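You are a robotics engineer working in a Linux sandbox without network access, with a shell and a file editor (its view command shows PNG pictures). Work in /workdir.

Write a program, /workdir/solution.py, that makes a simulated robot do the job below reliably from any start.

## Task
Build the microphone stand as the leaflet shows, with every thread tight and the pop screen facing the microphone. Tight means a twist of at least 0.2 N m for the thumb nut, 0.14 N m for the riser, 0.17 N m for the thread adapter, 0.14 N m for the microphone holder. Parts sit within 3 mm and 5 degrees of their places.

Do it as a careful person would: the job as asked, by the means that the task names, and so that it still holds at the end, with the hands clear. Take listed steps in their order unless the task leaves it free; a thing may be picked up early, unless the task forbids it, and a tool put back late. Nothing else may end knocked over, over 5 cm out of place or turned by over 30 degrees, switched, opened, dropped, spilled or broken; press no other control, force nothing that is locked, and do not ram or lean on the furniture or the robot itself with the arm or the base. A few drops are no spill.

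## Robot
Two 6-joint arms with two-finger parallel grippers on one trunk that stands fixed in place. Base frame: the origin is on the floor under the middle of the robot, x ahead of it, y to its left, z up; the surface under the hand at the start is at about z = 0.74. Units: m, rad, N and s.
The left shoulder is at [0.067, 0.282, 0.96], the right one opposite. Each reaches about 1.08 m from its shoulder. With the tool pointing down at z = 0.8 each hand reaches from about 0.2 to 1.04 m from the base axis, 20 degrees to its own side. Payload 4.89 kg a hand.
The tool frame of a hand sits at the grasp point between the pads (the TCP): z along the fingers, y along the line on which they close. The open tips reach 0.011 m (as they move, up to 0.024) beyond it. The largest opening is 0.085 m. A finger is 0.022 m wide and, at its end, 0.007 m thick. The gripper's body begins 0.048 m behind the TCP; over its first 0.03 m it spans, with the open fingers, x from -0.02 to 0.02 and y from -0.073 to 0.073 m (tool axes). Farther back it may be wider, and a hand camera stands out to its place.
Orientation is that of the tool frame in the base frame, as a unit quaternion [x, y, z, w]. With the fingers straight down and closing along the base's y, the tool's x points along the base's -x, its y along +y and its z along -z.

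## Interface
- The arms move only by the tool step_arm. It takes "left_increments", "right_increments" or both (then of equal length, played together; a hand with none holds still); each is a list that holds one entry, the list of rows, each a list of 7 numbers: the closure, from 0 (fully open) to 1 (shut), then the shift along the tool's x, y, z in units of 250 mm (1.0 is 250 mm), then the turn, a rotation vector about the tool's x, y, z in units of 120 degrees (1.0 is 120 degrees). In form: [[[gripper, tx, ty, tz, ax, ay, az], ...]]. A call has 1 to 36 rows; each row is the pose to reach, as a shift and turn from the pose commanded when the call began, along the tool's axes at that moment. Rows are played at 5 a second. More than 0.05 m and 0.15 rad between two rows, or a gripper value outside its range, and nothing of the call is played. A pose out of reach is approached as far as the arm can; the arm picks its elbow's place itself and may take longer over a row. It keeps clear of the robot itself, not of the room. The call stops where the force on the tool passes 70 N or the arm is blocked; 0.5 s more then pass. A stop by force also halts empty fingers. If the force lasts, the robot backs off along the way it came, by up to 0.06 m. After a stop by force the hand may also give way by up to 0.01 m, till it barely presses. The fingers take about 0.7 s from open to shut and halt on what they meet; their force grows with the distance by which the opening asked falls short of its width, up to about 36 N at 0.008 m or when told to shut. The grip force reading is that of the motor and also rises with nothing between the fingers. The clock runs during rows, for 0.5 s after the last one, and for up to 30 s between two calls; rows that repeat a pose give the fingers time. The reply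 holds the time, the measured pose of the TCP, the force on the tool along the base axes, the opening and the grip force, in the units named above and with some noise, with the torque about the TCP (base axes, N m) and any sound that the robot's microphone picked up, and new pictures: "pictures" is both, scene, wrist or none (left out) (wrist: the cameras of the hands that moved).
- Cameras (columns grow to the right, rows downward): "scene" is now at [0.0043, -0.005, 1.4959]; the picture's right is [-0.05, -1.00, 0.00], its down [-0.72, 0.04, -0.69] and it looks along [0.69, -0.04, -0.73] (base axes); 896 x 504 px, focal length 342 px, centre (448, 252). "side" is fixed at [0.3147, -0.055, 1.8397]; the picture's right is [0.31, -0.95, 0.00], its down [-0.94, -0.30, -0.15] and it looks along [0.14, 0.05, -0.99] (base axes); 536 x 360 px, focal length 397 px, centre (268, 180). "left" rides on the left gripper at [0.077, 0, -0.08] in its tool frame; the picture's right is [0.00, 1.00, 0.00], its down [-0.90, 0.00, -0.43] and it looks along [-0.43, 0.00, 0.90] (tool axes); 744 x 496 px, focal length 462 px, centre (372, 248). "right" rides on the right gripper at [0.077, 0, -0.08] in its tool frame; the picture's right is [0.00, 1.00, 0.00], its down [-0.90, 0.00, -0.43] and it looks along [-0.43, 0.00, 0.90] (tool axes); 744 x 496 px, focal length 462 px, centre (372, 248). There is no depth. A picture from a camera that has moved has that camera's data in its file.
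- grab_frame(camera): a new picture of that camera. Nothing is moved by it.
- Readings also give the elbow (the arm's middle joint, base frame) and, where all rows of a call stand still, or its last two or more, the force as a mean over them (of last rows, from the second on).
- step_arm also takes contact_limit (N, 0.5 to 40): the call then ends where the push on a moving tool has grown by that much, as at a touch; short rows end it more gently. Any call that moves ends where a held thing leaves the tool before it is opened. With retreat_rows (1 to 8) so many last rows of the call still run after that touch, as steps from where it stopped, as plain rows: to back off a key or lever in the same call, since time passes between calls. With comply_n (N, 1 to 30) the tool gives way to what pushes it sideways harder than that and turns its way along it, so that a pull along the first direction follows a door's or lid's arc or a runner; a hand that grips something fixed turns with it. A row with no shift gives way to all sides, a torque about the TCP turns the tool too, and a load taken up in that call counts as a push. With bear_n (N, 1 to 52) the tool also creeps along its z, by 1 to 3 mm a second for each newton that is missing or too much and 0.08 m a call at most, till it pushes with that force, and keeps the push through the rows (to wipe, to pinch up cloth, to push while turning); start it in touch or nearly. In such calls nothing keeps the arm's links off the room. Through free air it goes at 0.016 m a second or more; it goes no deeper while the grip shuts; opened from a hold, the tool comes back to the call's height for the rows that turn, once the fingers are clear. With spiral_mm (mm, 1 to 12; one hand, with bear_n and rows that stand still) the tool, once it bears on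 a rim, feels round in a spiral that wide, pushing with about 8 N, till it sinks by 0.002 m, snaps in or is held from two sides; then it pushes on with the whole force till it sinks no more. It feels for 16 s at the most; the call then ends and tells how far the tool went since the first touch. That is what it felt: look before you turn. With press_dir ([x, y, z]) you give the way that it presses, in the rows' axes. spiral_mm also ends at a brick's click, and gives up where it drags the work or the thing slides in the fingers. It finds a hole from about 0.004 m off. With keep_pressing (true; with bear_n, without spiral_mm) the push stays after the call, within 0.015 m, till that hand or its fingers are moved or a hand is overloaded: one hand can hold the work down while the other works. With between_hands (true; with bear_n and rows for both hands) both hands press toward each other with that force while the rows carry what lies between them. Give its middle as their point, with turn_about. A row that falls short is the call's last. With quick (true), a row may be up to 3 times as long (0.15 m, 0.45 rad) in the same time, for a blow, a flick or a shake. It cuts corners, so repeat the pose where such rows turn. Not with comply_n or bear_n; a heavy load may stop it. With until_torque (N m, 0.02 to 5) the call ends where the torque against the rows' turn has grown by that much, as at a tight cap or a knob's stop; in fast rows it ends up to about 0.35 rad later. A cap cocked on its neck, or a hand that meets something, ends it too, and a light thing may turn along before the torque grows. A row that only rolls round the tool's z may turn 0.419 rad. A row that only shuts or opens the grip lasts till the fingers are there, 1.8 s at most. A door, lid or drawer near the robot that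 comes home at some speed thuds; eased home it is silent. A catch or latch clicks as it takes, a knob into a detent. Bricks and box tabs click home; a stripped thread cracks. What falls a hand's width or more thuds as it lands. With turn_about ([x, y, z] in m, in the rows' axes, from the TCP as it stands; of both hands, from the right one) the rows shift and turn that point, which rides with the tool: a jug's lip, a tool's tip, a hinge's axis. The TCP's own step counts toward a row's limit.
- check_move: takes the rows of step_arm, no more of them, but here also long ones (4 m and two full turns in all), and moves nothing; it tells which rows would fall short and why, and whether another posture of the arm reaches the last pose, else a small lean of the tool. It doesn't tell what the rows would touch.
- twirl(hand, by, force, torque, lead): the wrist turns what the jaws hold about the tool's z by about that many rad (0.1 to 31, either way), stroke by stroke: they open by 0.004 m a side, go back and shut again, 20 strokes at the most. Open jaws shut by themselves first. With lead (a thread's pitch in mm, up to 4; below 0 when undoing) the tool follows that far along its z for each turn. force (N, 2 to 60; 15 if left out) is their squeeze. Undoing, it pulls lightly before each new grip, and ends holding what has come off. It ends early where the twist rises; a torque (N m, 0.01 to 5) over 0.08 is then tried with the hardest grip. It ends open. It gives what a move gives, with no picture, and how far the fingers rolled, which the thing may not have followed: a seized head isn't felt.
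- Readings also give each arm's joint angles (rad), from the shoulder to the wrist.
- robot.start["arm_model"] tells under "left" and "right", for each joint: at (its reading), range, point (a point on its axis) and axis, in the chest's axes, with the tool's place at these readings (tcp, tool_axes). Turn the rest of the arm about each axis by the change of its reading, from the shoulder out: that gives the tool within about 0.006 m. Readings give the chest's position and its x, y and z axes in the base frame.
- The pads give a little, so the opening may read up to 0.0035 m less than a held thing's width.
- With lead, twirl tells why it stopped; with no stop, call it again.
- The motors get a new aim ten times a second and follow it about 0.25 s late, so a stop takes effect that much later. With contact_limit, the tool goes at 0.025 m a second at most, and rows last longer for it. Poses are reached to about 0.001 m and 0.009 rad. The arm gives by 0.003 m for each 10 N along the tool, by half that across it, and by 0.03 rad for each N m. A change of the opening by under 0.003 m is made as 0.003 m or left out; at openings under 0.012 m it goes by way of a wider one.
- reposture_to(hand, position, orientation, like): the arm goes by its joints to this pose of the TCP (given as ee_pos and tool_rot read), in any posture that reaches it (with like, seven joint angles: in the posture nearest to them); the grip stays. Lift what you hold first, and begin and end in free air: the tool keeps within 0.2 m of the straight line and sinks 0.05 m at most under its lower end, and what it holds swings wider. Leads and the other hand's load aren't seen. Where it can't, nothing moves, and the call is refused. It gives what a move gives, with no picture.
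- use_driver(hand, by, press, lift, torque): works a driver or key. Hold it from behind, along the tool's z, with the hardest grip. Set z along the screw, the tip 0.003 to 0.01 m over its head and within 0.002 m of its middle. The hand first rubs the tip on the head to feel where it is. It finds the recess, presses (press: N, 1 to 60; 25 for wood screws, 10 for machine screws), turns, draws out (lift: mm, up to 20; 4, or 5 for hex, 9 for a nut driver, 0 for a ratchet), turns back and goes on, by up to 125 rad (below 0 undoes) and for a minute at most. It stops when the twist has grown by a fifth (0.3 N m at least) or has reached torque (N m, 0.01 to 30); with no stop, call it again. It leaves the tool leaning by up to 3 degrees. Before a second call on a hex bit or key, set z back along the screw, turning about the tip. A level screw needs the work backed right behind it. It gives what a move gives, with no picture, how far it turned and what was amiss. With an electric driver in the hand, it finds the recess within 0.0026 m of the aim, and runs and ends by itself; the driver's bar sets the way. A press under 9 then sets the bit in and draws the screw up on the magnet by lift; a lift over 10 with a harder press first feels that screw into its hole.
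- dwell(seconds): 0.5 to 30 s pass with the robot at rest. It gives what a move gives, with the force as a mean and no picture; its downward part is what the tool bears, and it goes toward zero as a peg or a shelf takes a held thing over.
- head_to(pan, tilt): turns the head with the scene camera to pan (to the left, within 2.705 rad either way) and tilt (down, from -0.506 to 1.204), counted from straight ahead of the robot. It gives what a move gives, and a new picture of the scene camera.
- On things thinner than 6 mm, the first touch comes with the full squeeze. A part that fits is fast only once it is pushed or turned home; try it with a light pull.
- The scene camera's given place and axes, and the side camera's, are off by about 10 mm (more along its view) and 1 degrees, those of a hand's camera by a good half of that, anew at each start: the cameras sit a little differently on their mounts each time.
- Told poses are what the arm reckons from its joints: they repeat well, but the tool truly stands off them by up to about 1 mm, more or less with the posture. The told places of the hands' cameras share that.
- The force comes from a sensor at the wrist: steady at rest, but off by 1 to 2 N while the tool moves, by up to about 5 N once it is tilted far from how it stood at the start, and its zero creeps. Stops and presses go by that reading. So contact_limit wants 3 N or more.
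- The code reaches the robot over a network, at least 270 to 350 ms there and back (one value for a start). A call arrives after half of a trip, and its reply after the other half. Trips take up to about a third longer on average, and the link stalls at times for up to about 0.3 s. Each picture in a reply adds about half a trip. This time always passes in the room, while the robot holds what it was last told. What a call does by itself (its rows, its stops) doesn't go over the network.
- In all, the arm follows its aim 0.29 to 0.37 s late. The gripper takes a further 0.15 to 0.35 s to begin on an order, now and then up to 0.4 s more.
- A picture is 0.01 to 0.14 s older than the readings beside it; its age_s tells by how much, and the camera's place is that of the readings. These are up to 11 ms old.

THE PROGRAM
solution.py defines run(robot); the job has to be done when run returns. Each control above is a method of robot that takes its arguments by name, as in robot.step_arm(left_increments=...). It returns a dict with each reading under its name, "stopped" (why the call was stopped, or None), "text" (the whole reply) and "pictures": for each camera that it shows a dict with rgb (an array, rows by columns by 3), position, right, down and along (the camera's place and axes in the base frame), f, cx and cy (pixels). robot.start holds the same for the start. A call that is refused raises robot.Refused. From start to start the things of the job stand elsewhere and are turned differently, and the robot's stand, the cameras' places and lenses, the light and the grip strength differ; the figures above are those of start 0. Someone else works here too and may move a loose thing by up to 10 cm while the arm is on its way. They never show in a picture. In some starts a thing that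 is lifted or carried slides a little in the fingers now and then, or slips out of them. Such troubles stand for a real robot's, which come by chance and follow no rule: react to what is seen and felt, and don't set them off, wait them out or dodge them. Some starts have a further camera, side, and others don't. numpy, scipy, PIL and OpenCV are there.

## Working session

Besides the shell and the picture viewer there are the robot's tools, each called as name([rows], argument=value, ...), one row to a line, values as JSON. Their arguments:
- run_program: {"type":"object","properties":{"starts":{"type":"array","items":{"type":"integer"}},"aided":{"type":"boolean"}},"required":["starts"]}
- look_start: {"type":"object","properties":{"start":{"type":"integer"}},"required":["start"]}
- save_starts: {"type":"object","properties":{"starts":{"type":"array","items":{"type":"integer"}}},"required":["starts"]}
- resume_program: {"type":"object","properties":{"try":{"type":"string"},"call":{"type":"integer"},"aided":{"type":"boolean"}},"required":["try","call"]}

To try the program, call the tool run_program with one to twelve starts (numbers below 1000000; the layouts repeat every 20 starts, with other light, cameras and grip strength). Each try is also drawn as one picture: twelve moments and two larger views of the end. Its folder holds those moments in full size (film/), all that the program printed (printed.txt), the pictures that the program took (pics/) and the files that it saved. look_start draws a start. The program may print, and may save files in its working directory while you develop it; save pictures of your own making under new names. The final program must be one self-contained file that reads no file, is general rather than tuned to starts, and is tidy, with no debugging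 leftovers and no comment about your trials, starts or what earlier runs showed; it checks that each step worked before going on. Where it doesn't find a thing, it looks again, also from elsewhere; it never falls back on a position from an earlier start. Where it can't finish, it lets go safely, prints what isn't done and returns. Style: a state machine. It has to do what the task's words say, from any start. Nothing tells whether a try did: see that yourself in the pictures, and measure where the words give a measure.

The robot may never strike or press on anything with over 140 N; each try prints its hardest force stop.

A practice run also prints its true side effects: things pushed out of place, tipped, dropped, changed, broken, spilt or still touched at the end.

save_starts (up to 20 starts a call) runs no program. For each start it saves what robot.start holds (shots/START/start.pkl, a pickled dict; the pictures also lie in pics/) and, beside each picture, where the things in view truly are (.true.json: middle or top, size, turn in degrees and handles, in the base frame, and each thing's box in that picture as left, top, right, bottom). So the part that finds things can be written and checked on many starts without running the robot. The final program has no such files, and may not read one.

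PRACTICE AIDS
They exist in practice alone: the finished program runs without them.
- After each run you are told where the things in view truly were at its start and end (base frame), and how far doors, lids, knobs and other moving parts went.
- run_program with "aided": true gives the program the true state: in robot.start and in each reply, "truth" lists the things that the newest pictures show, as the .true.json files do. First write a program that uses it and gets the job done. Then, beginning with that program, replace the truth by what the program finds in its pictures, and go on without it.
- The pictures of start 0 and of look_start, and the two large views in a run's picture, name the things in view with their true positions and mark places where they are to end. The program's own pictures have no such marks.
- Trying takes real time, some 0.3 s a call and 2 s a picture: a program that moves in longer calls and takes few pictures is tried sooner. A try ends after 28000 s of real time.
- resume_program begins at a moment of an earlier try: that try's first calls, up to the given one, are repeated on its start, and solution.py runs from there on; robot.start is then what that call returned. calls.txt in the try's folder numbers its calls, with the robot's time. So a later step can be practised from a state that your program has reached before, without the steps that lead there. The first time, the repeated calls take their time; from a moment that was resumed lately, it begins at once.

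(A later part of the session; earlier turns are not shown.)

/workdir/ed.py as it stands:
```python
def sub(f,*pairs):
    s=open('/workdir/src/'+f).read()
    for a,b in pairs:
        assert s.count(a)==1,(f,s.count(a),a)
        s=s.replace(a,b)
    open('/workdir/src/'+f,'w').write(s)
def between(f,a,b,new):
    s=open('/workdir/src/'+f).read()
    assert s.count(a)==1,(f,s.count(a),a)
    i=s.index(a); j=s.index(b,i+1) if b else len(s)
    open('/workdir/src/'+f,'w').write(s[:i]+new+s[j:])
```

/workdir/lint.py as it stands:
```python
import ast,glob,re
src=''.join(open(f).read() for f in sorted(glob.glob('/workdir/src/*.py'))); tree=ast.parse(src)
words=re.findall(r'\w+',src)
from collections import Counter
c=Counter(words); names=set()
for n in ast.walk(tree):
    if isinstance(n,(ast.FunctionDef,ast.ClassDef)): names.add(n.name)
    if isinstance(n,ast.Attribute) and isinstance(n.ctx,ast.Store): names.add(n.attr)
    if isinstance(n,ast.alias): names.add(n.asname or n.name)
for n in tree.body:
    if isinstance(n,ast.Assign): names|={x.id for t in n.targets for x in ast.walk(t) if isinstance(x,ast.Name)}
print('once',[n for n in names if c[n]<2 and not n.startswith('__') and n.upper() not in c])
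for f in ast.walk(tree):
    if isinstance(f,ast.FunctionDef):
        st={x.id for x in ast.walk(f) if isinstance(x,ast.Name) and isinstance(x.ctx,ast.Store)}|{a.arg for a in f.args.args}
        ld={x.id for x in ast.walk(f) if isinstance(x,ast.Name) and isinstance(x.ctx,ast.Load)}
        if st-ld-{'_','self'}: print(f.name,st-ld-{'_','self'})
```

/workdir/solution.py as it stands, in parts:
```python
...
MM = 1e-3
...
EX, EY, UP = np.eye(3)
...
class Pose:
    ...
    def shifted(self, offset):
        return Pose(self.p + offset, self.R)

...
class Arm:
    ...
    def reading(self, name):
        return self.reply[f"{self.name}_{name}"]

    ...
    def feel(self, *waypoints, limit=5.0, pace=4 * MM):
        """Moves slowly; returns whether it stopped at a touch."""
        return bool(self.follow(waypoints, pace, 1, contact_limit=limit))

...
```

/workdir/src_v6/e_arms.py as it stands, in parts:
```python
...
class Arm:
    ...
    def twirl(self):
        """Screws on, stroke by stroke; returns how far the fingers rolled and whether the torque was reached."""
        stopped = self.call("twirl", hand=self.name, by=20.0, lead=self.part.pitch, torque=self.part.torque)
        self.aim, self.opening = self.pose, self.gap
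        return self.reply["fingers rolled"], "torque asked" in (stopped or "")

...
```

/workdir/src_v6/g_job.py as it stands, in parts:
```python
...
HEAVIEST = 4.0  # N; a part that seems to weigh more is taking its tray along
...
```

```bash
cd /workdir; grep -B7 -A6 "TROUBLE" runs/026_start100/log.txt | cut -c1-170; echo ======; grep -B10 -A5 "TROUBLE in verify" runs/026_start110/log.txt | cut -c1-170; echo =====; for s in $(seq 100 111); do echo -n "$s tight: "; grep -c "twirl.*True" runs/026_start$s/log.txt; done | tr '\n' ' '; grep "twirl.*True" runs/026_start111/log.txt | cut -c1-260
```

```text
   survey 0.67,0.23 3 new  | gone  | missing {}
#104 t455 PICK l 6:bush try 2
   plan bus:90@0.668,0.231/90 cost 2.2 lean 30 roll -2.2 open 36 tip 1.5 -> 0.71,0.19 tilt 180
   loose True [ 0.3 -0.1 -0.3] 0.51 m 0.88 of 0.9 tone 0.97
   note #111 stopped in row 4 (left hand): the held thing left the tool; the commanded pose is now the measured one
   feel True [ -0.6  -0.2 -19.4] [-0.9  0.4 -0.3] gap 22
   feel False [ 0.5 -1.3  5. ] [-2.3 -1.4 12.5] gap 21
!! #114 TROUBLE in pick: the bush is stuck
#114 t489 RECOVER l 6:bush try 3
#115 t493 SEARCH l 6:bush try 3
   base True  [ 0.2 -0.5 -0.2] 0.1 m 0.9
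   survey 0.67,0.23 3 new bus:90@0.669,0.228/83 | gone bus:90@0.668,0.232/90 | missing {}
#120 t509 PICK l 6:bush try 4
   plan bus:90@0.669,0.228/83 cost 3.2 lean 30 roll -2.2 open 36 tip 1.5 -> 0.67,0.23 tilt 180
======
   feel True [ 0.4 -0.1 12.3] [-0.4  0.1 -0.1] gap 22
#84 t389 VERIFY l 4:bush try 3
   base True  [ 0.  -0.1  0.1] 0.03 m 0.85
   seated [ 0.2  0.1 12.2] m 0.55 tone 0.88 col [ 0.3 -0.3]
   base True  [-0.2 -0.   0.1] 0.19 m 0.81
   seated [ 0.3  0.2 12.5] m 0.33 tone 0.72 col [0.2 0.1]
   base True  [-0.   0.4  0.3] 0.0 m 0.8
   seated None m 0.13 tone 0.26 col [-0.2  0. ]
   base True  [-0.  -0.4 -0.3] 0.01 m 0.8
   seated None m 0.14 tone 0.65 col [ 0.3 -0.4]
!! #89 TROUBLE in verify: the bush isn't on its place
#89 t411 RECOVER l 4:bush try 4
#90 t416 SEARCH l 4:bush try 4
   base True  [-0.1  0.6  0.1] -0.22 m 0.77
   survey 0.56,-0.03 3 new bus:45@0.556,0.024/80 ris:90@0.639,-0.239/74 hol:S0@0.581,-0.230/74 pop:0@0.689,-0.262/83 | gone ris:90@0.639,-0.240/79 hol:S0@0.582,-0.231/83 
#96 t440 PICK l 4:bush try 5
=====
100 tight: 6 101 tight: 6 102 tight: 6 103 tight: 6 104 tight: 6 105 tight: 6 106 tight: 6 107 tight: 6 108 tight: 6 109 tight: 6 110 tight: 6 111 tight: 6    twirl (3.142, True) [ 0.2  0.1 -0.3] gap 41 fingers rolled: 3.142 | strokes: 4 | stopped: the twist at the wrist rose to the torque asked for
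   twirl (3.91, True) [-0.3 -0.9 -0.8] gap 39 fingers rolled: 3.91 | strokes: 4 | stopped: the twist at the wrist rose to the torque asked for
   twirl (3.159, True) [-0.3  0.2 -0.5] gap 40 fingers rolled: 3.159 | strokes: 4 | stopped: the twist at the wrist rose to the torque asked for
   twirl (6.685, True) [-0.4 -0.5 -0.2] gap 32 fingers rolled: 6.685 | strokes: 5 | stopped: the twist at the wrist rose to the torque asked for
   twirl (0.122, True) [ 0.1 -0.2  0.1] gap 32 fingers rolled: 0.122 | strokes: 2 | stopped: the twist at the wrist rose to the torque asked for
   twirl (0.122, True) [0.1 0.  0.2] gap 48 fingers rolled: 0.122 | strokes: 2 | stopped: the twist at the wrist rose to the torque asked for
```

View /workdir/runs/026_start107/film.png

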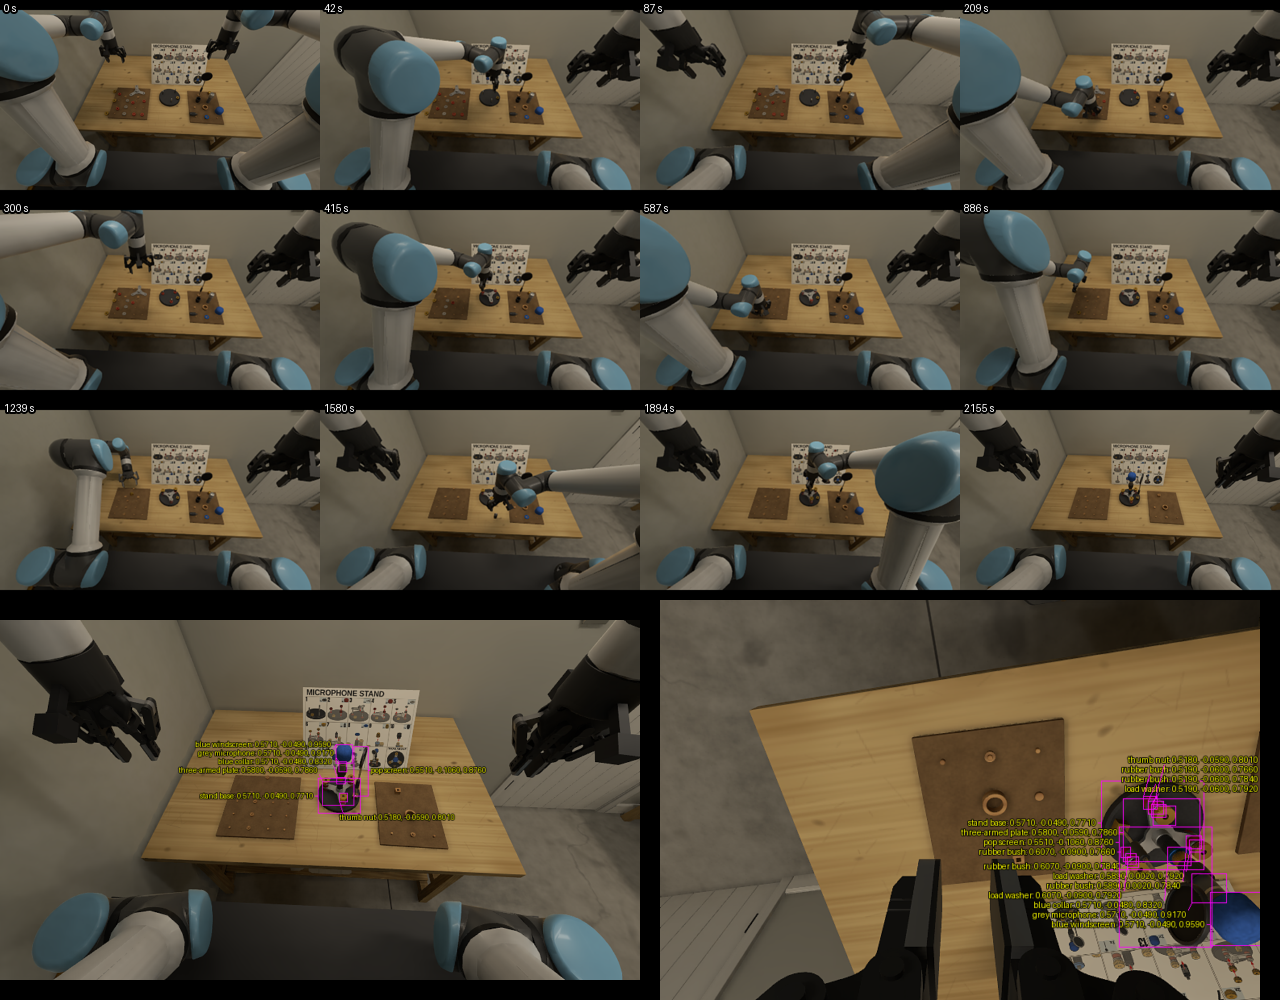

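```bash
cd /workdir && ls && wc -l src/*.py && cat mk.sh && cat src/g_job.py
```

```text
__pycache__
a.txt
an1.py
an10.py
an11.py
an12.py
an13.py
an14.py
an15.py
an16.py
an17.py
an18.py
an19.py
an2.py
an20.py
an3.py
an4.py
an5.py
an6.py
an7.py
an8.py
an9.py
b.txt
both.sh
build.py
c.txt
cal
cmp9.py
data.py
dbg1.py
dbg2.py
dbg3.py
dbg4.py
det.txt
dev_log.py
dev_mom.py
dev_rec.py
dev_res.py
e1.py
e2.py
e3.py
e4.py
e5.py
e6.py
e7.py
e8.py
ed.py
exp2.py
exp3.py
exp4.py
exp_1.py
exp_2.py
exp_3.py
exp_4.py
exp_5.py
exp_6.py
exp_a.py
exp_base.py
grab.py
lib.py
lint.py
m0.pkl
meas.py
mk.sh
mont.py
new
new.pkl
o1.txt
o2.txt
old.pkl
oldA.pkl
oldB.pkl
p.out
pics
plan.txt
prof.py
rd.py
replay.py
runs
sheet.py
shots
solution.py
src
src_v1
src_v2
src_v3
src_v4
src_v5
src_v6
start0
t1.py
t10.py
t11.py
t12.py
t13.py
t14.py
t15.py
t16.py
t17.py
t18.py
t19.py
t2.py
t20.py
t21.py
t22.py
t23.py
t24.py
t25.py
t26.py
t27.py
t28.py
t3.py
t30.py
t31.py
t32.py
t33.py
t34.py
t35.py
t36.py
t37.py
t38.py
t39.py
t4.py
t40.py
t41.py
t42.py
t5.py
t6.py
t7.py
t8.py
t9.py
t_cal.py
t_det.py
t_kin.py
t_plan.py
truth.py
v
v.png
v1.py
v177.png
v2.py
v23.png
   293 src/a_geometry.py
   168 src/b_parts.py
    60 src/b_tool.py
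   244 src/c_vision.py
   161 src/d_finding.py
   259 src/d_parts.py
   251 src/e_arms.py
   642 src/f_plans.py
   496 src/g_job.py
  2574 total
#!/bin/bash
cd /workdir; cat src/*.py dev_rec.py "$@" > solution.py; python3 -m py_compile solution.py; date


# ------------------------------------------------------------------------------------------------
# The job
# ------------------------------------------------------------------------------------------------

WORK_AREA = np.array([0.62, 0.0, 0.74])
OVERVIEWS = np.array([(0.40, 0.28, 1.2), (0.56, 0.15, 1.2)])
FREE_HEIGHT = 1.1  # of the hand, clear of all that is on the bench
SURVEY_ROLLS = [(2.4, 1.2, -0.35), (1.8, 0.45, -1.1)]
MOST_TRIES = 14  # grips and troubles for one step
HEAVIEST = 4.0  # N; a part that seems to weigh more is taking its tray along


class State(Enum):
    SET_UP = auto()
    CHOOSE = auto()
    SEARCH = auto()
    DRAG = auto()
    PICK = auto()
    SET_DOWN = auto()
    MOUNT = auto()
    TIGHTEN = auto()
    PRESS = auto()
    STEADY = auto()
    VERIFY = auto()
    RECOVER = auto()
    FINISH = auto()
    END = auto()


class Job:
    """The state machine. Each state's method returns the next state, or raises Trouble."""

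    def __init__(self, robot):
        self.arms = [Arm(robot, name) for name in ("left", "right")]
        for arm, other in zip(self.arms, self.arms[::-1]):
            arm.keep_out = other.linkage.hull(other.park)
        self.arm = self.arms[0]  # the one at work; the other is parked
        self.scene = None
        self.grip = None
        self.leads = []  # places to look at before the next grip
        self.searched = 0  # places looked at in search of this step's part
        self.surveys = 0
        self.tries = 0
        self.carries = 0  # troubles with the part that is in the hand
        self.rise = None  # how far above its seat this step's part is, once it is let go there
        self.turned = 0.0  # how far it has been screwed on
        self.tight = False  # whether its thread has taken the torque
        self.touch_ups = 0  # how often it has been checked on its seat

    def run(self):
        state = State.SET_UP
        while state is not State.END:
            try:
                state = getattr(self, state.name.lower())()
            except Trouble as trouble:
                print(f"{state.name.lower()}: {trouble}")
                self.tries += 1
                state = State.RECOVER if self.tries < MOST_TRIES else State.FINISH

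    @property
    def step(self):
        return STEPS[self.scene.done]

    # Ways of moving and looking

    def use(self, arm):
        if arm is not self.arm:
            self.go(self.arm.park, picture=False)
            self.arm = arm

    def go(self, goal, opening=None, picture=True):
        """Takes the working hand to a pose by a clear way, setting its fingers before it comes down."""
        arm = self.arm
        way = Space(self.scene, arm).route(arm.aim, goal, arm.gap, arm.load)
        if opening is not None and abs(opening - arm.opening) > 2 * MM:
            arm.travel(*way[:-1])
            arm.grip(opening)
            way = way[-1:]
        arm.travel(*way, picture=picture)

    def look_around(self, centre):
        """Views of a place from above, with the hand turned in different ways."""
        arm, views = self.arm, []
        space, homeward = Space(self.scene, arm), unit([0.5, 0.1 * arm.linkage.side, 0] - centre * [1, 1, 0])
        hang = arm.load.skin[:, 2].max() if arm.load else 0.0
        position = np.r_[centre[:2], self.scene.bench.height + 0.3 + max(hang - 0.05, 0)]
        self.surveys += 1
        for roll in SURVEY_ROLLS[self.surveys > 2 and self.surveys % 2]:
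            for pull in np.arange(0, 0.25, 0.04):
                tool = arm.linkage.tool(position + homeward * pull, -UP, -arm.linkage.side * roll)
                tool = tool.shifted(tool.R[:, 0] * 0.09)
                if space.room(tool, FULL_OPENING, arm.load) > 8 * MM:
                    self.go(tool, None if arm.load else FULL_OPENING)
                    views.append(arm.view())
                    break
        return views

    def search_places(self):
        """Where to look for a part that is missing, the likeliest places first."""
        scene = self.scene
        trays = [scene.fixtures[kind].pose.p for kind in TRAYS]
        if self.step.kind not in ("bush", "plate", "washer", "nut"):
            trays.reverse()
        xs, ys = [np.linspace(low + 0.15, high - 0.15, count)
                  for low, high, count in zip(scene.bench.low, scene.bench.high, (2, 4))]
        spread = [np.array([x, y, scene.bench.height]) for x, y in product(xs, ys)]
        return [trays[0], scene.base.pose.p, trays[1], trays[0]] + sorted(spread, key=lambda p: norm(p - trays[0]))

    def calibrate_arm(self, near):
        """Calibrates the working hand's camera on the base; returns the base and the highest view of it."""
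        arm, views, positions = self.arm, [], []
        side, twist = arm.linkage.side, (self.tries % 3) * 20 * DEG
        for height, yaw, back in ((0.32, 0, 0.03), (0.15, -100, 0.01), (0.13, 0, 0.01), (0.15, 100, 0.01)):
            yaw = side * yaw * DEG + twist
            arm.travel(Pose(near + UP * height - level(yaw) * back, turn(UP * yaw) @ TOOL_DOWN), picture=True)
            views.append(arm.view())
            positions.append(arm.reading("ee_pos"))
        arm.camera.find_mount(views, positions)
        base = calibrate(views, near)
        if base is None:
            raise Trouble(f"the {arm.name} camera can't be calibrated on the base")
        arm.travel(arm.linkage.raised(arm.aim, FREE_HEIGHT), arm.park)
        return base, views[0]

    # The states

    def set_up(self):
        """Looks over the bench, calibrates the cameras and finds what stays in place."""
        overviews = []
        for self.arm in self.arms:
            arm = self.arm
            arm.opening = FULL_OPENING
            for position in OVERVIEWS + np.array([0.03, -0.04, 0]) * (self.tries % 3):
                arm.travel(arm.linkage.raised(arm.aim, FREE_HEIGHT),
                           Pose(position * [1, arm.linkage.side, 1], TOOL_DOWN), picture=True)
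                overviews.append(arm.view())
            arm.camera.balance(overviews[-2].rgb)
            arm.travel(arm.park)
        base = find_base(overviews, WORK_AREA, (0.26, 0.26))
        if base is None:
            raise Trouble("the base isn't to be seen")
        high_views = list(overviews)
        for self.arm in self.arms:
            base, view = self.calibrate_arm(np.r_[base.pose.p[:2], WORK_AREA[2]])
            high_views.append(view)
        for view in high_views:
            view.mask_hand()
        centre = base.pose.p
        fixtures = {kind: find_tray(overviews, kind, centre + EY * 0.26 * side, (0.2, 0.15))
                    for kind, side in zip(TRAYS, (1, -1))}
        fixtures["leaflet"] = find_leaflet(high_views, centre + EX * 0.25, (0.2, 0.25))
        for kind, thing in fixtures.items():
            if thing is None:
                raise Trouble(f"the {kind} isn't to be seen")
        self.scene = Scene(find_bench(overviews, centre), base, fixtures)
        self.leads, self.tries = [fixtures[kind].pose.p for kind in reversed(TRAYS)], 0
        return State.CHOOSE

    def choose(self):
        """Decides whether to look or to grip next, and plans the grip."""
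        scene = self.scene
        if scene.done == len(STEPS) or self.tries >= MOST_TRIES:
            return State.FINISH
        if self.leads:
            return State.SEARCH
        absent = all(thing.kind != self.step.kind for thing in scene.loose)
        if absent or (scene.missing and scene.done == 0 and self.searched < 3):
            places = self.search_places()
            if self.searched >= len(places):
                print(f"no {self.step.kind} is to be seen")
                return State.FINISH
            self.leads.append(places[self.searched])
            self.searched += 1
            return State.SEARCH
        plan = plan_step(scene, self.arms, self.step)
        if plan is None:
            self.leads += [thing.middle for thing in scene.loose if thing.kind == self.step.kind][:1]
            raise Trouble(f"there is no clear way to grip a {self.step.kind}")
        self.use(plan[0])
        self.grip = plan[1]
        self.tries += 1
        return State.PICK if isinstance(self.grip, Grip) else State.DRAG

    def search(self):
        """Surveys the next place of interest."""
        centre = self.leads.pop(0)
        if abs(centre[1]) > 0.12:
            self.use(self.arms[int(centre[1] < 0)])
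        views = self.look_around(centre)
        if len(views) > 1:
            self.scene.take_in(views, centre)
        return State.CHOOSE

    def drag(self):
        """Bears on a part with the shut fingers and draws it to where it can be gripped."""
        arm, drag = self.arm, self.grip
        tool, back = drag.tool, -drag.tool.z * DRAG_STANDOFF
        self.scene.failed.append(tool)
        self.go(tool.shifted(back), 0.0, picture=False)
        if not arm.feel(tool.shifted(back / 5)):
            arm.feel(tool.shifted(-UP * 3 * MM), limit=4, pace=1.5 * MM)
        if abs(arm.pose.p[2] - tool.p[2]) < 4 * MM:
            arm.rub([arm.aim.shifted(drag.shift * share) for share in np.clip(np.linspace(-0.1, 1.1, 30), 0, 1)], 4.0)
            drag.thing.pose = drag.thing.pose.shifted(drag.shift)
        arm.feel(arm.aim.shifted(back), limit=15)
        self.leads.append(drag.thing.middle)
        return State.CHOOSE

    def pick(self):
        """Looks at the part from close by, grips it and lifts it; one that leans in a socket is righted first."""
        arm, grip, scene = self.arm, self.grip, self.scene
        thing, arm.part = grip.thing, grip.part
        self.go(grip.tool.shifted(-grip.tool.z * grip.standoff), grip.opening)
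        expected = thing.middle
        if not scene.sight_loose(arm.view(), thing):
            scene.loose.remove(thing)
            raise Trouble(f"the {thing.kind} isn't where it was seen")
        if norm(thing.middle - expected) > 3 * MM:
            return State.CHOOSE
        tool, bare = grip.tool, arm.reading("force")[2]
        hover = tool.shifted(-tool.z * grip.standoff)
        scene.failed.append(tool)
        if arm.feel(hover, tool) and (tool.p - arm.pose.p) @ tool.z > min(3, 0.3 * grip.part.band[1]) * MM:
            arm.feel(hover, limit=15)
            raise Trouble(f"the fingers met something on their way to the {thing.kind}")
        if thing.skin[:, 2].max() < scene.floor(thing.middle) + 7 * MM:
            arm.touch_down()
        arm.squeeze()
        if not arm.holds():
            arm.grip(grip.opening)
            arm.feel(hover, limit=15)
            raise Trouble(f"the fingers didn't close on the {thing.kind}")
        scene.loose.remove(thing)
        x, _, z = arm.pose.to_local(thing.pose.p)
        arm.load = Thing(thing.kind, Pose([x, grip.hold.p[1], z], grip.hold.R))
        self.carries = self.touch_ups = 0
        if thing.kind == "pop screen" and thing.pose.tilt < 5 * DEG:
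            arm.feel(arm.aim.turned(swing(thing.pose.z, UP), thing.pose.p), pace=2 * MM)
        gripped = arm.aim
        if arm.feel(gripped.shifted(UP * 0.03), limit=15, pace=5 * MM) or bare - arm.reading("force")[2] > HEAVIEST:
            arm.feel(gripped, limit=15)
            self.let_go(grip.opening - grip.part.width * MM)
            arm.feel(hover, limit=15)
            raise Trouble(f"the {thing.kind} is stuck")
        scene.failed.pop()
        return State.MOUNT if grip.place is None else State.SET_DOWN

    def let_go(self, play, fall=False):
        """Opens the fingers and notes where the part should be, so that the arms keep clear of it till it is seen."""
        arm, scene = self.arm, self.scene
        thing = Thing(arm.load.kind, arm.aim @ arm.load.pose, 0.9)
        arm.release(play)
        if thing.kind == self.step.kind and norm((thing.pose.p - scene.seated(self.step).pose.p)[:2]) < 5 * MM:
            self.rise = 0.0
            return
        drop = (thing.skin[:, 2] - scene.floor(thing.skin)).min()
        if fall or drop < 3 * MM:
            thing.pose = thing.pose.shifted(-UP * drop)
            thing.standing = thing.kind != "pop screen" and bool(abs(thing.pose.z[2]) > np.cos(3 * DEG))
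        thing.turn_up()
        scene.loose.append(thing)
        self.leads.append(thing.middle)

    def insert(self, tool, entry):
        """Lowers the load onto or into its place; returns whether it went there. An early touch shows that it slid."""
        arm = self.arm
        slim = arm.load.kind == "pop screen"
        for radius in np.array([0, 2, 3, 3.5] if slim else [0]) * MM:
            if radius:
                arm.seek(radius)
            arm.feel(tool, limit=4 if slim else 12, pace=3 * MM if slim else 4 * MM)
            slide = (arm.pose.p - tool.p)[2] - entry
            if slide < -5 * MM:
                return True
            if slim and slide > 3 * MM:
                arm.load.pose = arm.load.pose.shifted(-arm.aim.R[2] * slide)
                break
        return False

    def set_down(self):
        """Puts the part in the hand down at a free place, upright if it can."""
        arm, place, scene = self.arm, self.grip.place, self.scene
        kind = arm.load.kind
        if place is None or self.carries:
            space = Space(scene, arm)
            grip = Grip(Thing(kind, arm.aim @ arm.load.pose), arm.part, arm.load.pose, (arm.part.width + 14) * MM)
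            place = plan_place(space, grip, free_spots(space, grip.thing))[1]
        if place is None:
            raise Trouble(f"there is no place for the {kind}")
        in_block = kind == "pop screen" and place.tilt < 45 * DEG
        self.go((place @ arm.load.pose.inverse()).shifted(UP * (0.045 if in_block else 0.03)))
        view = arm.view()
        arm.load = sight_load(view, arm.load)
        if in_block:
            scene.sight_block(view, Thing(kind, view.tool @ arm.load.pose))
            tool = Pose(scene.in_block(0).p, place.R) @ arm.load.pose.inverse()
            arm.feel(tool.shifted(UP * 0.035), tool.shifted(UP * 0.022))
            if not self.insert(tool, 17 * MM):
                raise Trouble("the pop screen didn't go into its block")
        else:
            tool = place @ arm.load.pose.inverse()
            if not arm.feel(tool.shifted(UP * 0.025), tool.shifted(UP * 0.008)):
                arm.feel(tool.shifted(-UP * 0.003), limit=4, pace=1.5 * MM)
        back = standoff(arm.load, (arm.part.width + 14) * MM)
        self.let_go(14 * MM)
        arm.travel(arm.aim.shifted(-arm.aim.z * back), pace=0.012)
        return State.CHOOSE

    def line_up(self, hover):
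        """Brings the part in the hand over its seat by sight; returns the hand's pose with the part seated."""
        arm, scene = self.arm, self.scene
        goal = plan_mount(Space(scene, arm), self.step, arm.part, arm.load.pose, arm.linkage.roll(arm.aim))[1]
        if goal is None:
            self.carries += 3
            raise Trouble(f"the {self.step.kind} can't be mounted from this grip")
        on_base = scene.base.pose.inverse() @ goal
        self.go((goal @ arm.load.pose.inverse()).shifted(hover))
        for _ in range(3):
            view = arm.view()
            if not scene.sight_base([view], [Thing(arm.load.kind, view.tool @ arm.load.pose)]):
                scene.sight_base(self.look_around(scene.base.pose.p), search=True)
                raise Trouble("the base wasn't where it was seen")
            arm.load = sight_load(view, arm.load)
            tool = scene.base.pose @ on_base @ arm.load.pose.inverse()
            if norm(tool.p + hover - arm.aim.p) < 3 * MM and angle_from(arm.aim, tool) < 0.03:
                break
            arm.travel(tool.shifted(hover), pace=0.01, picture=True)
        return tool

    def mount(self):
        """Lowers the part onto its seat, or starts it on its thread, and lets go."""
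        arm, step = self.arm, self.step
        part, entry = arm.part, step.entry * MM
        tool = self.line_up(UP * (entry + 8 * MM + slide_room(arm.load, arm.gap)))
        aside = (0, 1, -1)[self.carries % 3] * (3 if step.kind == "pop screen" else 0.7) * MM
        tool = tool.shifted(tool.R[:, 0] * aside)
        seat = self.scene.seated(step).pose.p
        if arm.feel(tool.shifted(UP * (entry + 8 * MM))):
            raise Trouble(f"something is in the way of the {step.kind}")
        arm.trim()
        if part.flat:
            arm.twist_down(tool.shifted(UP * (entry + MM)))
        if part.torque:
            touched = arm.feel(tool, limit=4, pace=2.5 * MM)
            if touched:
                arm.screw(seat, FIRST_TURN)
            entered = touched and arm.is_held_down()
        else:
            tips = (tool.p + tool.z * tip_reach(arm.gap) - seat)[2]
            entered = self.insert(tool.shifted(UP * max(0.3 * MM, 0.5 * MM - tips)), entry)
        if not entered:
            raise Trouble(f"the {step.kind} didn't go onto its place")
        self.rise, self.turned, self.tight = min((arm.pose.p - tool.p)[2], entry), FIRST_TURN, False
        back = standoff(arm.load, arm.gap + 9 * MM)
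        arm.release(9 * MM)
        if part in POP_FROM_THE_SIDE:
            arm.travel(arm.aim.shifted(-arm.aim.z * back), pace=0.012)
        return State.TIGHTEN if part.torque else State.VERIFY

    def tighten(self):
        """Takes the part squarely on its thread's axis and screws it tight."""
        arm, step = self.arm, self.step
        part = arm.part = PARTS[step.kind]
        height = self.rise + part.tips[0] * MM + tip_reach(part.width * MM)
        tool = arm.linkage.tool(self.scene.seated(step).pose.p + UP * height, -UP, arm.linkage.roll(arm.aim))
        if norm(tool.p - arm.aim.p) > 15 * MM:
            self.go(tool.shifted(UP * 0.05), (part.width + 9) * MM, picture=False)
        if arm.feel(tool) and norm(tool.p - arm.pose.p) > 2 * MM:
            raise Trouble(f"the fingers met something on their way to the {step.kind}")
        for _ in range(4):
            rolled, self.tight = arm.twirl()
            self.turned += rolled
            if self.tight:
                return State.VERIFY
        raise Trouble(f"the {step.kind} doesn't get tight")

    def press(self):
        """Presses a ring that hangs cocked on its stud level and home, with the finger tips astride the stud."""
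        arm, seated, gap = self.arm, self.scene.seated(self.step), 14 * MM
        space, position = Space(self.scene, arm), seated.pose.p + UP * (seated.shape.height + tip_reach(gap))
        tools = [arm.linkage.tool(position, -UP, roll) for roll in np.roll([0, 1.6, -1.6], self.touch_ups)]
        tool = max(tools, key=lambda tool: min(space.shaft(tool.shifted(UP * 0.01), FULL_OPENING / 2), 4 * MM))
        self.go(tool.shifted(UP * 0.03), gap, picture=False)
        arm.feel(tool, limit=8, pace=2 * MM)
        arm.feel(tool.shifted(UP * 0.03), limit=15)
        arm.grip(FULL_OPENING / 2)
        return State.VERIFY

    def steady(self):
        """Fences the pop screen in, by its faces and then by its rim, till it stands upright in its socket's play."""
        arm, seat = self.arm, self.scene.seated(self.step).pose
        for yaw, width, wide, tips in ((0, 6.5 * MM, 28 * MM, 0.21), (np.pi / 2, 68 * MM, FULL_OPENING, 0.192)):
            height = tips + tip_reach(width)
            tools = [seat @ Pose(UP * height, turn(UP * (yaw + flip)) @ TOOL_DOWN) for flip in (0, np.pi)]
            tool = min(tools, key=lambda tool: abs(arm.linkage.roll(tool)))
            hover = Pose(seat.p + UP * 0.275, tool.R)
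            arm.travel(arm.linkage.raised(arm.aim, hover.p[2]), hover, pace=0.015)
            arm.grip(wide)
            if not arm.feel(tool):
                arm.grip(width + 3.8 * MM)
                arm.play([tool] * 12)
            arm.feel(hover)
        return State.VERIFY

    def verify(self):
        """Checks by sight that the part is on its seat, and by its turns that a thread is home."""
        arm, step, scene = self.arm, self.step, self.scene
        part, seated, views = PARTS[step.kind], scene.seated(step), []
        height = seated.skin[:, 2].max() + max(self.rise, 0) + 0.045
        arm.travel(arm.linkage.raised(arm.aim, height), pace=0.015, picture=True)
        for roll in (None, 0.0, -1.8, 1.8):
            if roll is not None:
                self.go(arm.linkage.tool(np.r_[seated.pose.p[:2], height + 0.03], -UP, roll))
            views.append(arm.view())
            scene.sight_base(views[-1:], [seated])
            seen = scene.sight_seated(views[-2:], step)
            rise = seen and seen.pose.p[2] - seated.pose.p[2]
            if seen and (abs(rise) < 0.6 * SEATED or len(views) > 2):
                break
        self.touch_ups += 1
        if part.flat and (rise is None or rise > SEATED) and self.touch_ups <= 2:
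            return State.PRESS
        all_turns = self.tight and self.turned * part.pitch > 0.8 * 2 * np.pi * step.entry
        self.rise = 0.0 if rise is None and all_turns else rise
        if self.rise is None:
            self.leads.append(scene.base.pose.p)
            raise Trouble(f"the {step.kind} isn't on its place")
        if part.torque and not (self.tight and self.rise < (SEATED if all_turns else 0.5 * SEATED)):
            self.tries += 1
            return State.TIGHTEN if self.tries < MOST_TRIES else State.FINISH
        if step.kind == "pop screen" and self.rise < SEATED and seen.pose.tilt > 0.8 * DEG and self.touch_ups <= 5:
            return State.STEADY
        rise, self.rise, self.turned, self.tight = self.rise, None, 0.0, False
        if rise > SEATED:
            scene.loose.append(Thing(step.kind, seated.pose.shifted(UP * rise), 0.6, standing=True))
            return State.CHOOSE
        scene.done += 1
        scene.failed.clear()
        self.tries = self.searched = 0
        return State.CHOOSE

    def recover(self):
        """Gets the hand clear after a trouble, and goes on from what it finds."""
        arm = self.arm
        place = arm.aim.p
        if arm.load and not arm.holds():
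            self.let_go(9 * MM, fall=True)
        elif not arm.load and arm.opening < arm.gap - 2 * MM:
            arm.grip(arm.gap + 9 * MM)
        if self.scene is None:
            return State.SET_UP
        if self.rise is not None:
            return State.VERIFY
        arm.feel(arm.linkage.raised(arm.aim, place[2] + 0.03), limit=15)
        if arm.load:
            self.carries += 1
            arm.squeeze()
            return State.MOUNT if self.grip.place is None and self.carries < 3 else State.SET_DOWN
        if not self.leads:
            self.leads.append(place)
        return State.CHOOSE

    def finish(self):
        """Lets go of what is held, parks the arms and tells what isn't done."""
        arm = self.arm
        for action in (self.set_down, self.lower_load, self.park):
            try:
                if arm.load or action == self.park:
                    action()
            except Trouble as trouble:
                print(f"finish: {trouble}")
        left = STEPS[self.scene.done if self.scene else 0:]
        print("not mounted: " + ", ".join(step.kind for step in left) if left else "the stand is built")
        return State.END

    def lower_load(self):
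        """Lowers the load where it is till it touches, and lets go of it."""
        arm = self.arm
        if arm.holds():
            arm.feel(Pose([*arm.aim.p[:2], self.scene.bench.height + 0.02], arm.aim.R), limit=4)
        arm.release(14 * MM)

    def park(self):
        arm = self.arm
        if arm.opening < arm.gap - 2 * MM:
            arm.grip(arm.gap + 9 * MM)
        if self.scene:
            self.go(arm.park, picture=False)
        else:
            arm.travel(arm.linkage.raised(arm.aim, FREE_HEIGHT), arm.park)


def run(robot):
    Job(robot).run()
```

```bash
cd /workdir && cat src/e_arms.py
```

```text
# ------------------------------------------------------------------------------------------------
# The arms
# ------------------------------------------------------------------------------------------------

ROLL_LIMIT = 2.85
ROW_TURN = 0.13
FIRST_TURN = 2.9  # by which a thread is started before the fingers let go of it
TWIST = 15 * DEG  # to either side, by which a ring is eased over the tip of a stud
TWIST_DEPTH = 8 * MM


class Trouble(Exception):
    """A move or a step didn't go as planned."""


class Linkage:
    """Where an arm's links are for a pose of its tool, with the elbow up and the wrist above the hand."""

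    def __init__(self, model, chest, side):
        points = np.array(model["point"]) + chest
        self.side, self.shoulder = side, points[0]
        across = np.array(model["axis"][1])
        self.upper = norm(np.cross(points[3] - points[1], across))
        self.fore = norm(np.cross(points[4] - points[3], across))
        self.offset = abs((points[5] - points[0]) @ across)
        self.wrist = norm(points[5] - points[4])
        self.neck = abs((points[6] - points[5]) @ model["axis"][5])
        self.hand = abs((np.array(model["tcp"]) + chest - points[5]) @ model["axis"][6])

    def wrist_axes(self, position, pointing):
        """The wrist's centre, the elbow's axis and the direction from which the hand's roll is counted."""
        centre = position - pointing * self.hand
        out = centre - self.shoulder
        azimuth = heading(out) + self.side * np.arcsin(self.offset / max(norm(out[:2]), self.offset))
        across = level(azimuth + np.pi / 2)
        return centre, across, unit(np.cross(pointing, across))

    def roll(self, tool):
        zero = self.wrist_axes(tool.p, tool.z)[2]
        return np.arctan2(np.cross(zero, -tool.R[:, 0]) @ tool.z, zero @ -tool.R[:, 0])

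    def tool(self, position, pointing, roll):
        x = -turn(pointing * roll) @ self.wrist_axes(position, pointing)[2]
        return Pose(position, np.c_[x, np.cross(pointing, x), pointing])

    def links(self, tool):
        """The arm as capsules (end, end, radius) from the hand up, or None where it can't take the pose."""
        centre, across, zero = self.wrist_axes(tool.p, tool.z)
        outward = across * self.side
        second = centre - zero * self.neck
        first = second + outward * self.wrist
        line = first - self.shoulder - outward * (self.wrist - self.offset)
        span = norm(line)
        if not 0.24 < span < 0.992 * (self.upper + self.fore) or abs(tool.z @ across) > 0.9:
            return None
        along = (span ** 2 + self.upper ** 2 - self.fore ** 2) / (2 * span)
        bend = np.cross(unit(line), across) * np.sqrt(self.upper ** 2 - along ** 2)
        elbow = self.shoulder + unit(line) * along + bend
        return [(tool.p - tool.z * 0.18, centre - tool.z * 0.025, 0.052),
                (centre, second - zero * 0.025, 0.052),
                (second, first + outward * 0.04, 0.056),
                (first, elbow, 0.054),
                (elbow + outward * 0.01, elbow - outward * 0.16, 0.068),
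                (elbow - outward * self.offset, self.shoulder - outward * self.offset, 0.066)]

    def raised(self, tool, height):
        """The pose straight above this one, as near to that height as the arm reaches."""
        for z in np.arange(height, tool.p[2], -0.01):
            if self.links(Pose([*tool.p[:2], z], tool.R)):
                return Pose([*tool.p[:2], z], tool.R)
        return tool

    def hull(self, tool):
        """Points on the surface of the arm and of its open hand."""
        ways = unit(np.array([way for way in product((-1.0, 0, 1), repeat=3) if any(way)]))
        rings = [centre + ways * radius for a, b, radius in self.links(tool)
                 for centre in np.linspace(a, b, 2 + int(norm(b - a) / 0.06))]
        return np.concatenate(rings + [tool.to_world(box_corners(gripper_boxes(FULL_OPENING)).reshape(-1, 3))])

    def between(self, start, goal, shares):
        """Poses on the straight way from start to goal, rolling the way that the wrist allows."""
        rolls = self.roll(start), self.roll(goal)
        return [self.tool(start.p + (goal.p - start.p) * s, unit(start.z + (goal.z - start.z) * s),
                          rolls[0] + (rolls[1] - rolls[0]) * s) for s in shares]

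    def distance(self, start, goal):
        """The shift and the turn on the way from start to goal."""
        poses = self.between(start, goal, np.linspace(0, 1, 5))
        return norm(goal.p - start.p), sum(angle_from(a, b) for a, b in zip(poses, poses[1:]))

    def paced(self, start, goal, pace):
        """Poses from start to goal, eased at both ends, and at most pace and one row's turn apart."""
        shares = np.linspace(0, 1, 25)
        poses = self.between(start, goal, shares)
        progress = np.cumsum([0] + [max(norm(b.p - a.p) / pace, angle_from(a, b) / ROW_TURN)
                                    for a, b in zip(poses, poses[1:])])
        count = int(np.ceil(1.3 * progress[-1])) + (norm(goal.p - start.p) > 2 * MM or angle_from(start, goal) > 0.01)
        time = np.arange(1, count + 1) / max(count, 1)
        eased = time - 0.3 * np.sin(2 * np.pi * time) / (2 * np.pi)
        return self.between(start, goal, np.interp(eased * progress[-1], progress, shares))


class Arm:
    """One arm with its gripper and camera."""

    ROWS_PER_CALL = 34

    def __init__(self, robot, name):
        self.robot, self.name = robot, name
        side = 1 if name == "left" else -1
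        self.linkage = Linkage(robot.start["arm_model"][name], np.array(robot.start["chest position"]), side)
        self.park = self.linkage.tool(np.array([0.3, 0.32 * side, 1.2]), -UP, 0.0)
        self.keep_out = np.zeros((0, 3))  # the other arm in its park
        self.camera = Camera()
        self.reply = robot.start
        self.bias = np.zeros(3)  # of the position read, from the one that goes with the pictures
        self.aim = self.pose
        self.opening = self.gap
        self.load = None  # the part held, in the tool frame
        self.part = None  # how it is held

    def reading(self, name):
        return self.reply[f"{self.name}_{name}"]

    @property
    def pose(self):
        return Pose(self.reading("ee_pos") - self.bias, Rotation.from_quat(self.reading("tool_rot")).as_matrix())

    @property
    def gap(self):
        return self.reading("finger_gap")

    def holds(self):
        """Whether the fingers, told to close, have halted on the part."""
        return self.opening + MM < self.gap and -4.5 < self.gap / MM - self.part.width < 2

    def call(self, control, **arguments):
        try:
            self.reply = getattr(self.robot, control)(**arguments)
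        except self.robot.Refused as refusal:
            raise Trouble(f"the {self.name} arm refused a move: {refusal}") from refusal
        return self.reply["stopped"]

    def play(self, poses, pictures="none", **options):
        """Plays one call of rows; returns why it was stopped, if it was."""
        closure = float(np.clip(1 - self.opening / FULL_OPENING, 0, 1))
        steps = [self.aim.inverse() @ pose for pose in poses]
        rows = [[closure, *(step.p / 0.25).tolist(), *(turn_vector(step.R) / (120 * DEG)).tolist()] for step in steps]
        stopped = self.call("step_arm", pictures=pictures, **{f"{self.name}_increments": [rows]}, **options)
        self.aim = self.pose if stopped else poses[-1]
        if self.load and not self.holds():
            raise Trouble(f"the {self.load.kind} has slipped out of the fingers")
        return stopped

    def follow(self, waypoints, pace, repeats, picture=False, **options):
        """Plays eased straight moves whose longest step is pace; returns why they were stopped, if they were."""
        legs = zip([self.aim, *waypoints], waypoints)
        rows = [pose for start, goal in legs for pose in self.linkage.paced(start, goal, pace)]
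        rows += [waypoints[-1]] * repeats
        stopped = None
        while rows and not stopped:
            turns = np.cumsum([angle_from(a, b) for a, b in zip([self.aim] + rows, rows)])
            count = min(self.ROWS_PER_CALL, int(np.searchsorted(turns, 2.9)))
            batch, rows = rows[:count], rows[count:]
            stopped = self.play(batch, "wrist" if picture and not rows else "none", **options)
        return stopped

    def travel(self, *waypoints, pace=0.044, picture=False):
        """Moves through free air."""
        stopped = self.follow(waypoints, pace, 2 if picture else 1, picture)
        if stopped:
            raise Trouble(f"the {self.name} arm was stopped: {stopped}")
        shift, angle = norm(self.pose.p - self.aim.p), angle_from(self.aim, self.pose)
        if shift > 2.5 * MM or angle > 0.015:
            self.aim = self.pose
            if shift > 15 * MM or angle > 0.06:
                raise Trouble(f"the {self.name} arm fell short of its goal")

    def feel(self, *waypoints, limit=5.0, pace=4 * MM):
        """Moves slowly; returns whether it stopped at a touch."""
        return bool(self.follow(waypoints, pace, 1, contact_limit=limit))

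    def trim(self):
        """Each move ends a little off its aim, so the truth lies between the last picture's pose and this one."""
        self.aim = self.linkage.between(self.aim, self.pose, [0.5])[0]

    def touch_down(self):
        """Rests the finger tips lightly on the floor just below them, or they would ride over a flat part."""
        if self.feel(self.aim.shifted(-UP * 4 * MM), limit=4, pace=1.5 * MM):
            self.play([self.aim.shifted(-UP * 0.7 * MM)] * 2)

    def grip(self, opening):
        self.opening = float(np.clip(opening, 0, FULL_OPENING))
        self.play([self.aim] * 3)

    def squeeze(self):
        self.grip((self.part.width - self.part.squeeze) * MM)

    def release(self, play):
        """Lets go of the load, opening this much wider than it is."""
        self.load = None
        self.grip(self.part.width * MM + play)

    def rub(self, poses, force):
        """Plays level rows while bearing down with this force."""
        self.play(poses, bear_n=max(force + self.reading("force")[2], 1.0), press_dir=(-self.aim.R[2]).tolist())
        self.aim = Pose([*self.aim.p[:2], self.pose.p[2]], self.aim.R)

    def seek(self, radius):
        """Bears down lightly and circles, so that the foot of the load can sink into a hole nearby."""
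        start, foot = self.aim, (self.aim @ self.load.pose).p
        rows = [start.turned(turn(UP * 0.05 * np.sin(5 * np.pi * s)), foot).shifted(level(8 * np.pi * s) * radius * s)
                for s in np.linspace(0, 1, 33)]
        self.rub(rows + [start] * 2, 2.0)

    def twist_down(self, start):
        """Sinks slowly from this pose, turning the load to and fro so that its hole can't catch on a stud's tip."""
        axis, angles = (start @ self.load.pose).p, np.tile([1, 2, 1, 0, -1, -2, -1, 0], 2) * TWIST / 2
        depths = np.linspace(0, TWIST_DEPTH, len(angles))
        rows = [start.turned(turn(UP * angle), axis).shifted(-UP * depth) for angle, depth in zip(angles, depths)]
        self.play(self.linkage.paced(self.aim, start, 3 * MM) + rows, contact_limit=12)

    def screw(self, axis, angle):
        """Turns the hand clockwise about an upright axis, bearing on it lightly and following a thread."""
        start = self.aim.shifted(-UP * 0.5 * MM)
        angles = np.r_[np.linspace(0, angle, int(angle / 0.12) + 2), angle]
        lead = -UP * self.part.pitch * MM / (2 * np.pi)
        self.play([start.turned(turn(-UP * a), axis).shifted(lead * a) for a in angles], until_torque=0.1)

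    def is_held_down(self):
        """Tries a light pull."""
        start, height = self.aim, self.pose.p[2]
        self.play([start.shifted(UP * 2 * MM)] * 3)
        rise = self.pose.p[2] - height
        self.play([start])
        return rise < 0.8 * MM

    def twirl(self):
        """Screws on, stroke by stroke; returns how far the fingers rolled and whether the torque was reached."""
        stopped = self.call("twirl", hand=self.name, by=20.0, lead=self.part.pitch, torque=self.part.torque)
        self.aim, self.opening = self.pose, self.gap
        return self.reply["fingers rolled"], "torque asked" in (stopped or "")

    def view(self):
        """The picture that came with the last move, or else a new one; the hand must be at rest in free air."""
        if self.name not in (self.reply.get("pictures") or {}):
            self.play([self.aim] * 2, "wrist")
        view = View(self.reply["pictures"][self.name], self.camera, self.gap)
        self.bias, self.aim = self.reading("ee_pos") - view.tool.p, view.tool
        return view
```

```bash
cd /workdir && python3 - <<'E'
from ed import *
sub('g_job.py',
('''        if arm.feel(gripped.shifted(UP * 0.03), limit=15, pace=5 * MM) or bare - arm.reading("force")[2] > HEAVIEST:
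            arm.feel(gripped, limit=15)
''','''        halted = arm.feel(gripped.shifted(UP * 0.03), limit=15, pace=5 * MM)
        weight = bare - arm.reading("force")[2]
        if halted or weight > HEAVIEST:
            arm.feel(gripped, limit=5 + float(np.clip(weight, 0, 20)))
'''))
E
cat src/*.py > solution.py && python3 -m py_compile solution.py && python3 lint.py; wc -l solution.py; diff -r src src_v6; sed -n 1,60p solution.py; grep -n "open(\|print(\|pickle\|truth\|start0\|TODO\|debug" solution.py
```

```text
once []
sides {'spacing'}
2576 solution.py
diff -r src/g_job.py src_v6/g_job.py
242,245c242,243
<         halted = arm.feel(gripped.shifted(UP * 0.03), limit=15, pace=5 * MM)
<         weight = bare - arm.reading("force")[2]
<         if halted or weight > HEAVIEST:
<             arm.feel(gripped, limit=5 + float(np.clip(weight, 0, 20)))
---
>         if arm.feel(gripped.shifted(UP * 0.03), limit=15, pace=5 * MM) or bare - arm.reading("force")[2] > HEAVIEST:
>             arm.feel(gripped, limit=15)
"""Builds the microphone stand of the leaflet with a two-armed robot.

The hand cameras are calibrated on the stand base, and every part is found by fitting its shape to the
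pictures. Each step of the leaflet runs through the states search, pick, mount, (tighten) and verify.
A part that lies badly is first dragged clear or set down upright; one that slips is looked for again.
Lengths are in metres, except in the part drawings and gripper outlines, which are in millimetres.
"""
from collections import Counter
from dataclasses import dataclass, field, replace
from enum import Enum, auto
from functools import cached_property, lru_cache
from itertools import islice, product, takewhile

import cv2
import numpy as np
from scipy.spatial import KDTree
from scipy.spatial.transform import Rotation

# ------------------------------------------------------------------------------------------------
# Geometry
# ------------------------------------------------------------------------------------------------

MM = 1e-3
DEG = np.pi / 180
EX, EY, UP = np.eye(3)
TOOL_DOWN = np.diag([-1.0, 1.0, -1.0])


def norm(v):
    return np.sqrt(np.einsum("...i,...i", v, v))


def unit(v):
    return v / np.maximum(norm(v), 1e-12)[..., None]


def angle_between(a, b):
    return np.arctan2(norm(np.cross(a, b)), np.dot(a, b))


def heading(v):
    return np.arctan2(v[1], v[0])


def level(azimuth):
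    return np.array([np.cos(azimuth), np.sin(azimuth), 0.0])


def turn(vector):
    """Rotation matrix of a rotation vector."""
    return cv2.Rodrigues(np.array(vector, float))[0]


def turn_vector(matrix):
    return Rotation.from_matrix(matrix).as_rotvec()


def swing(a, b):
    """The smallest rotation that takes direction a to direction b."""
    axis = np.cross(a, b)
1370:        """Each move ends a little off its aim, so the truth lies between the last picture's pose and this one."""
2136:                print(f"{state.name.lower()}: {trouble}")
2250:                print(f"no {self.step.kind} is to be seen")
2553:                print(f"finish: {trouble}")
2555:        print("not mounted: " + ", ".join(step.kind for step in left) if left else "the stand is built")
```

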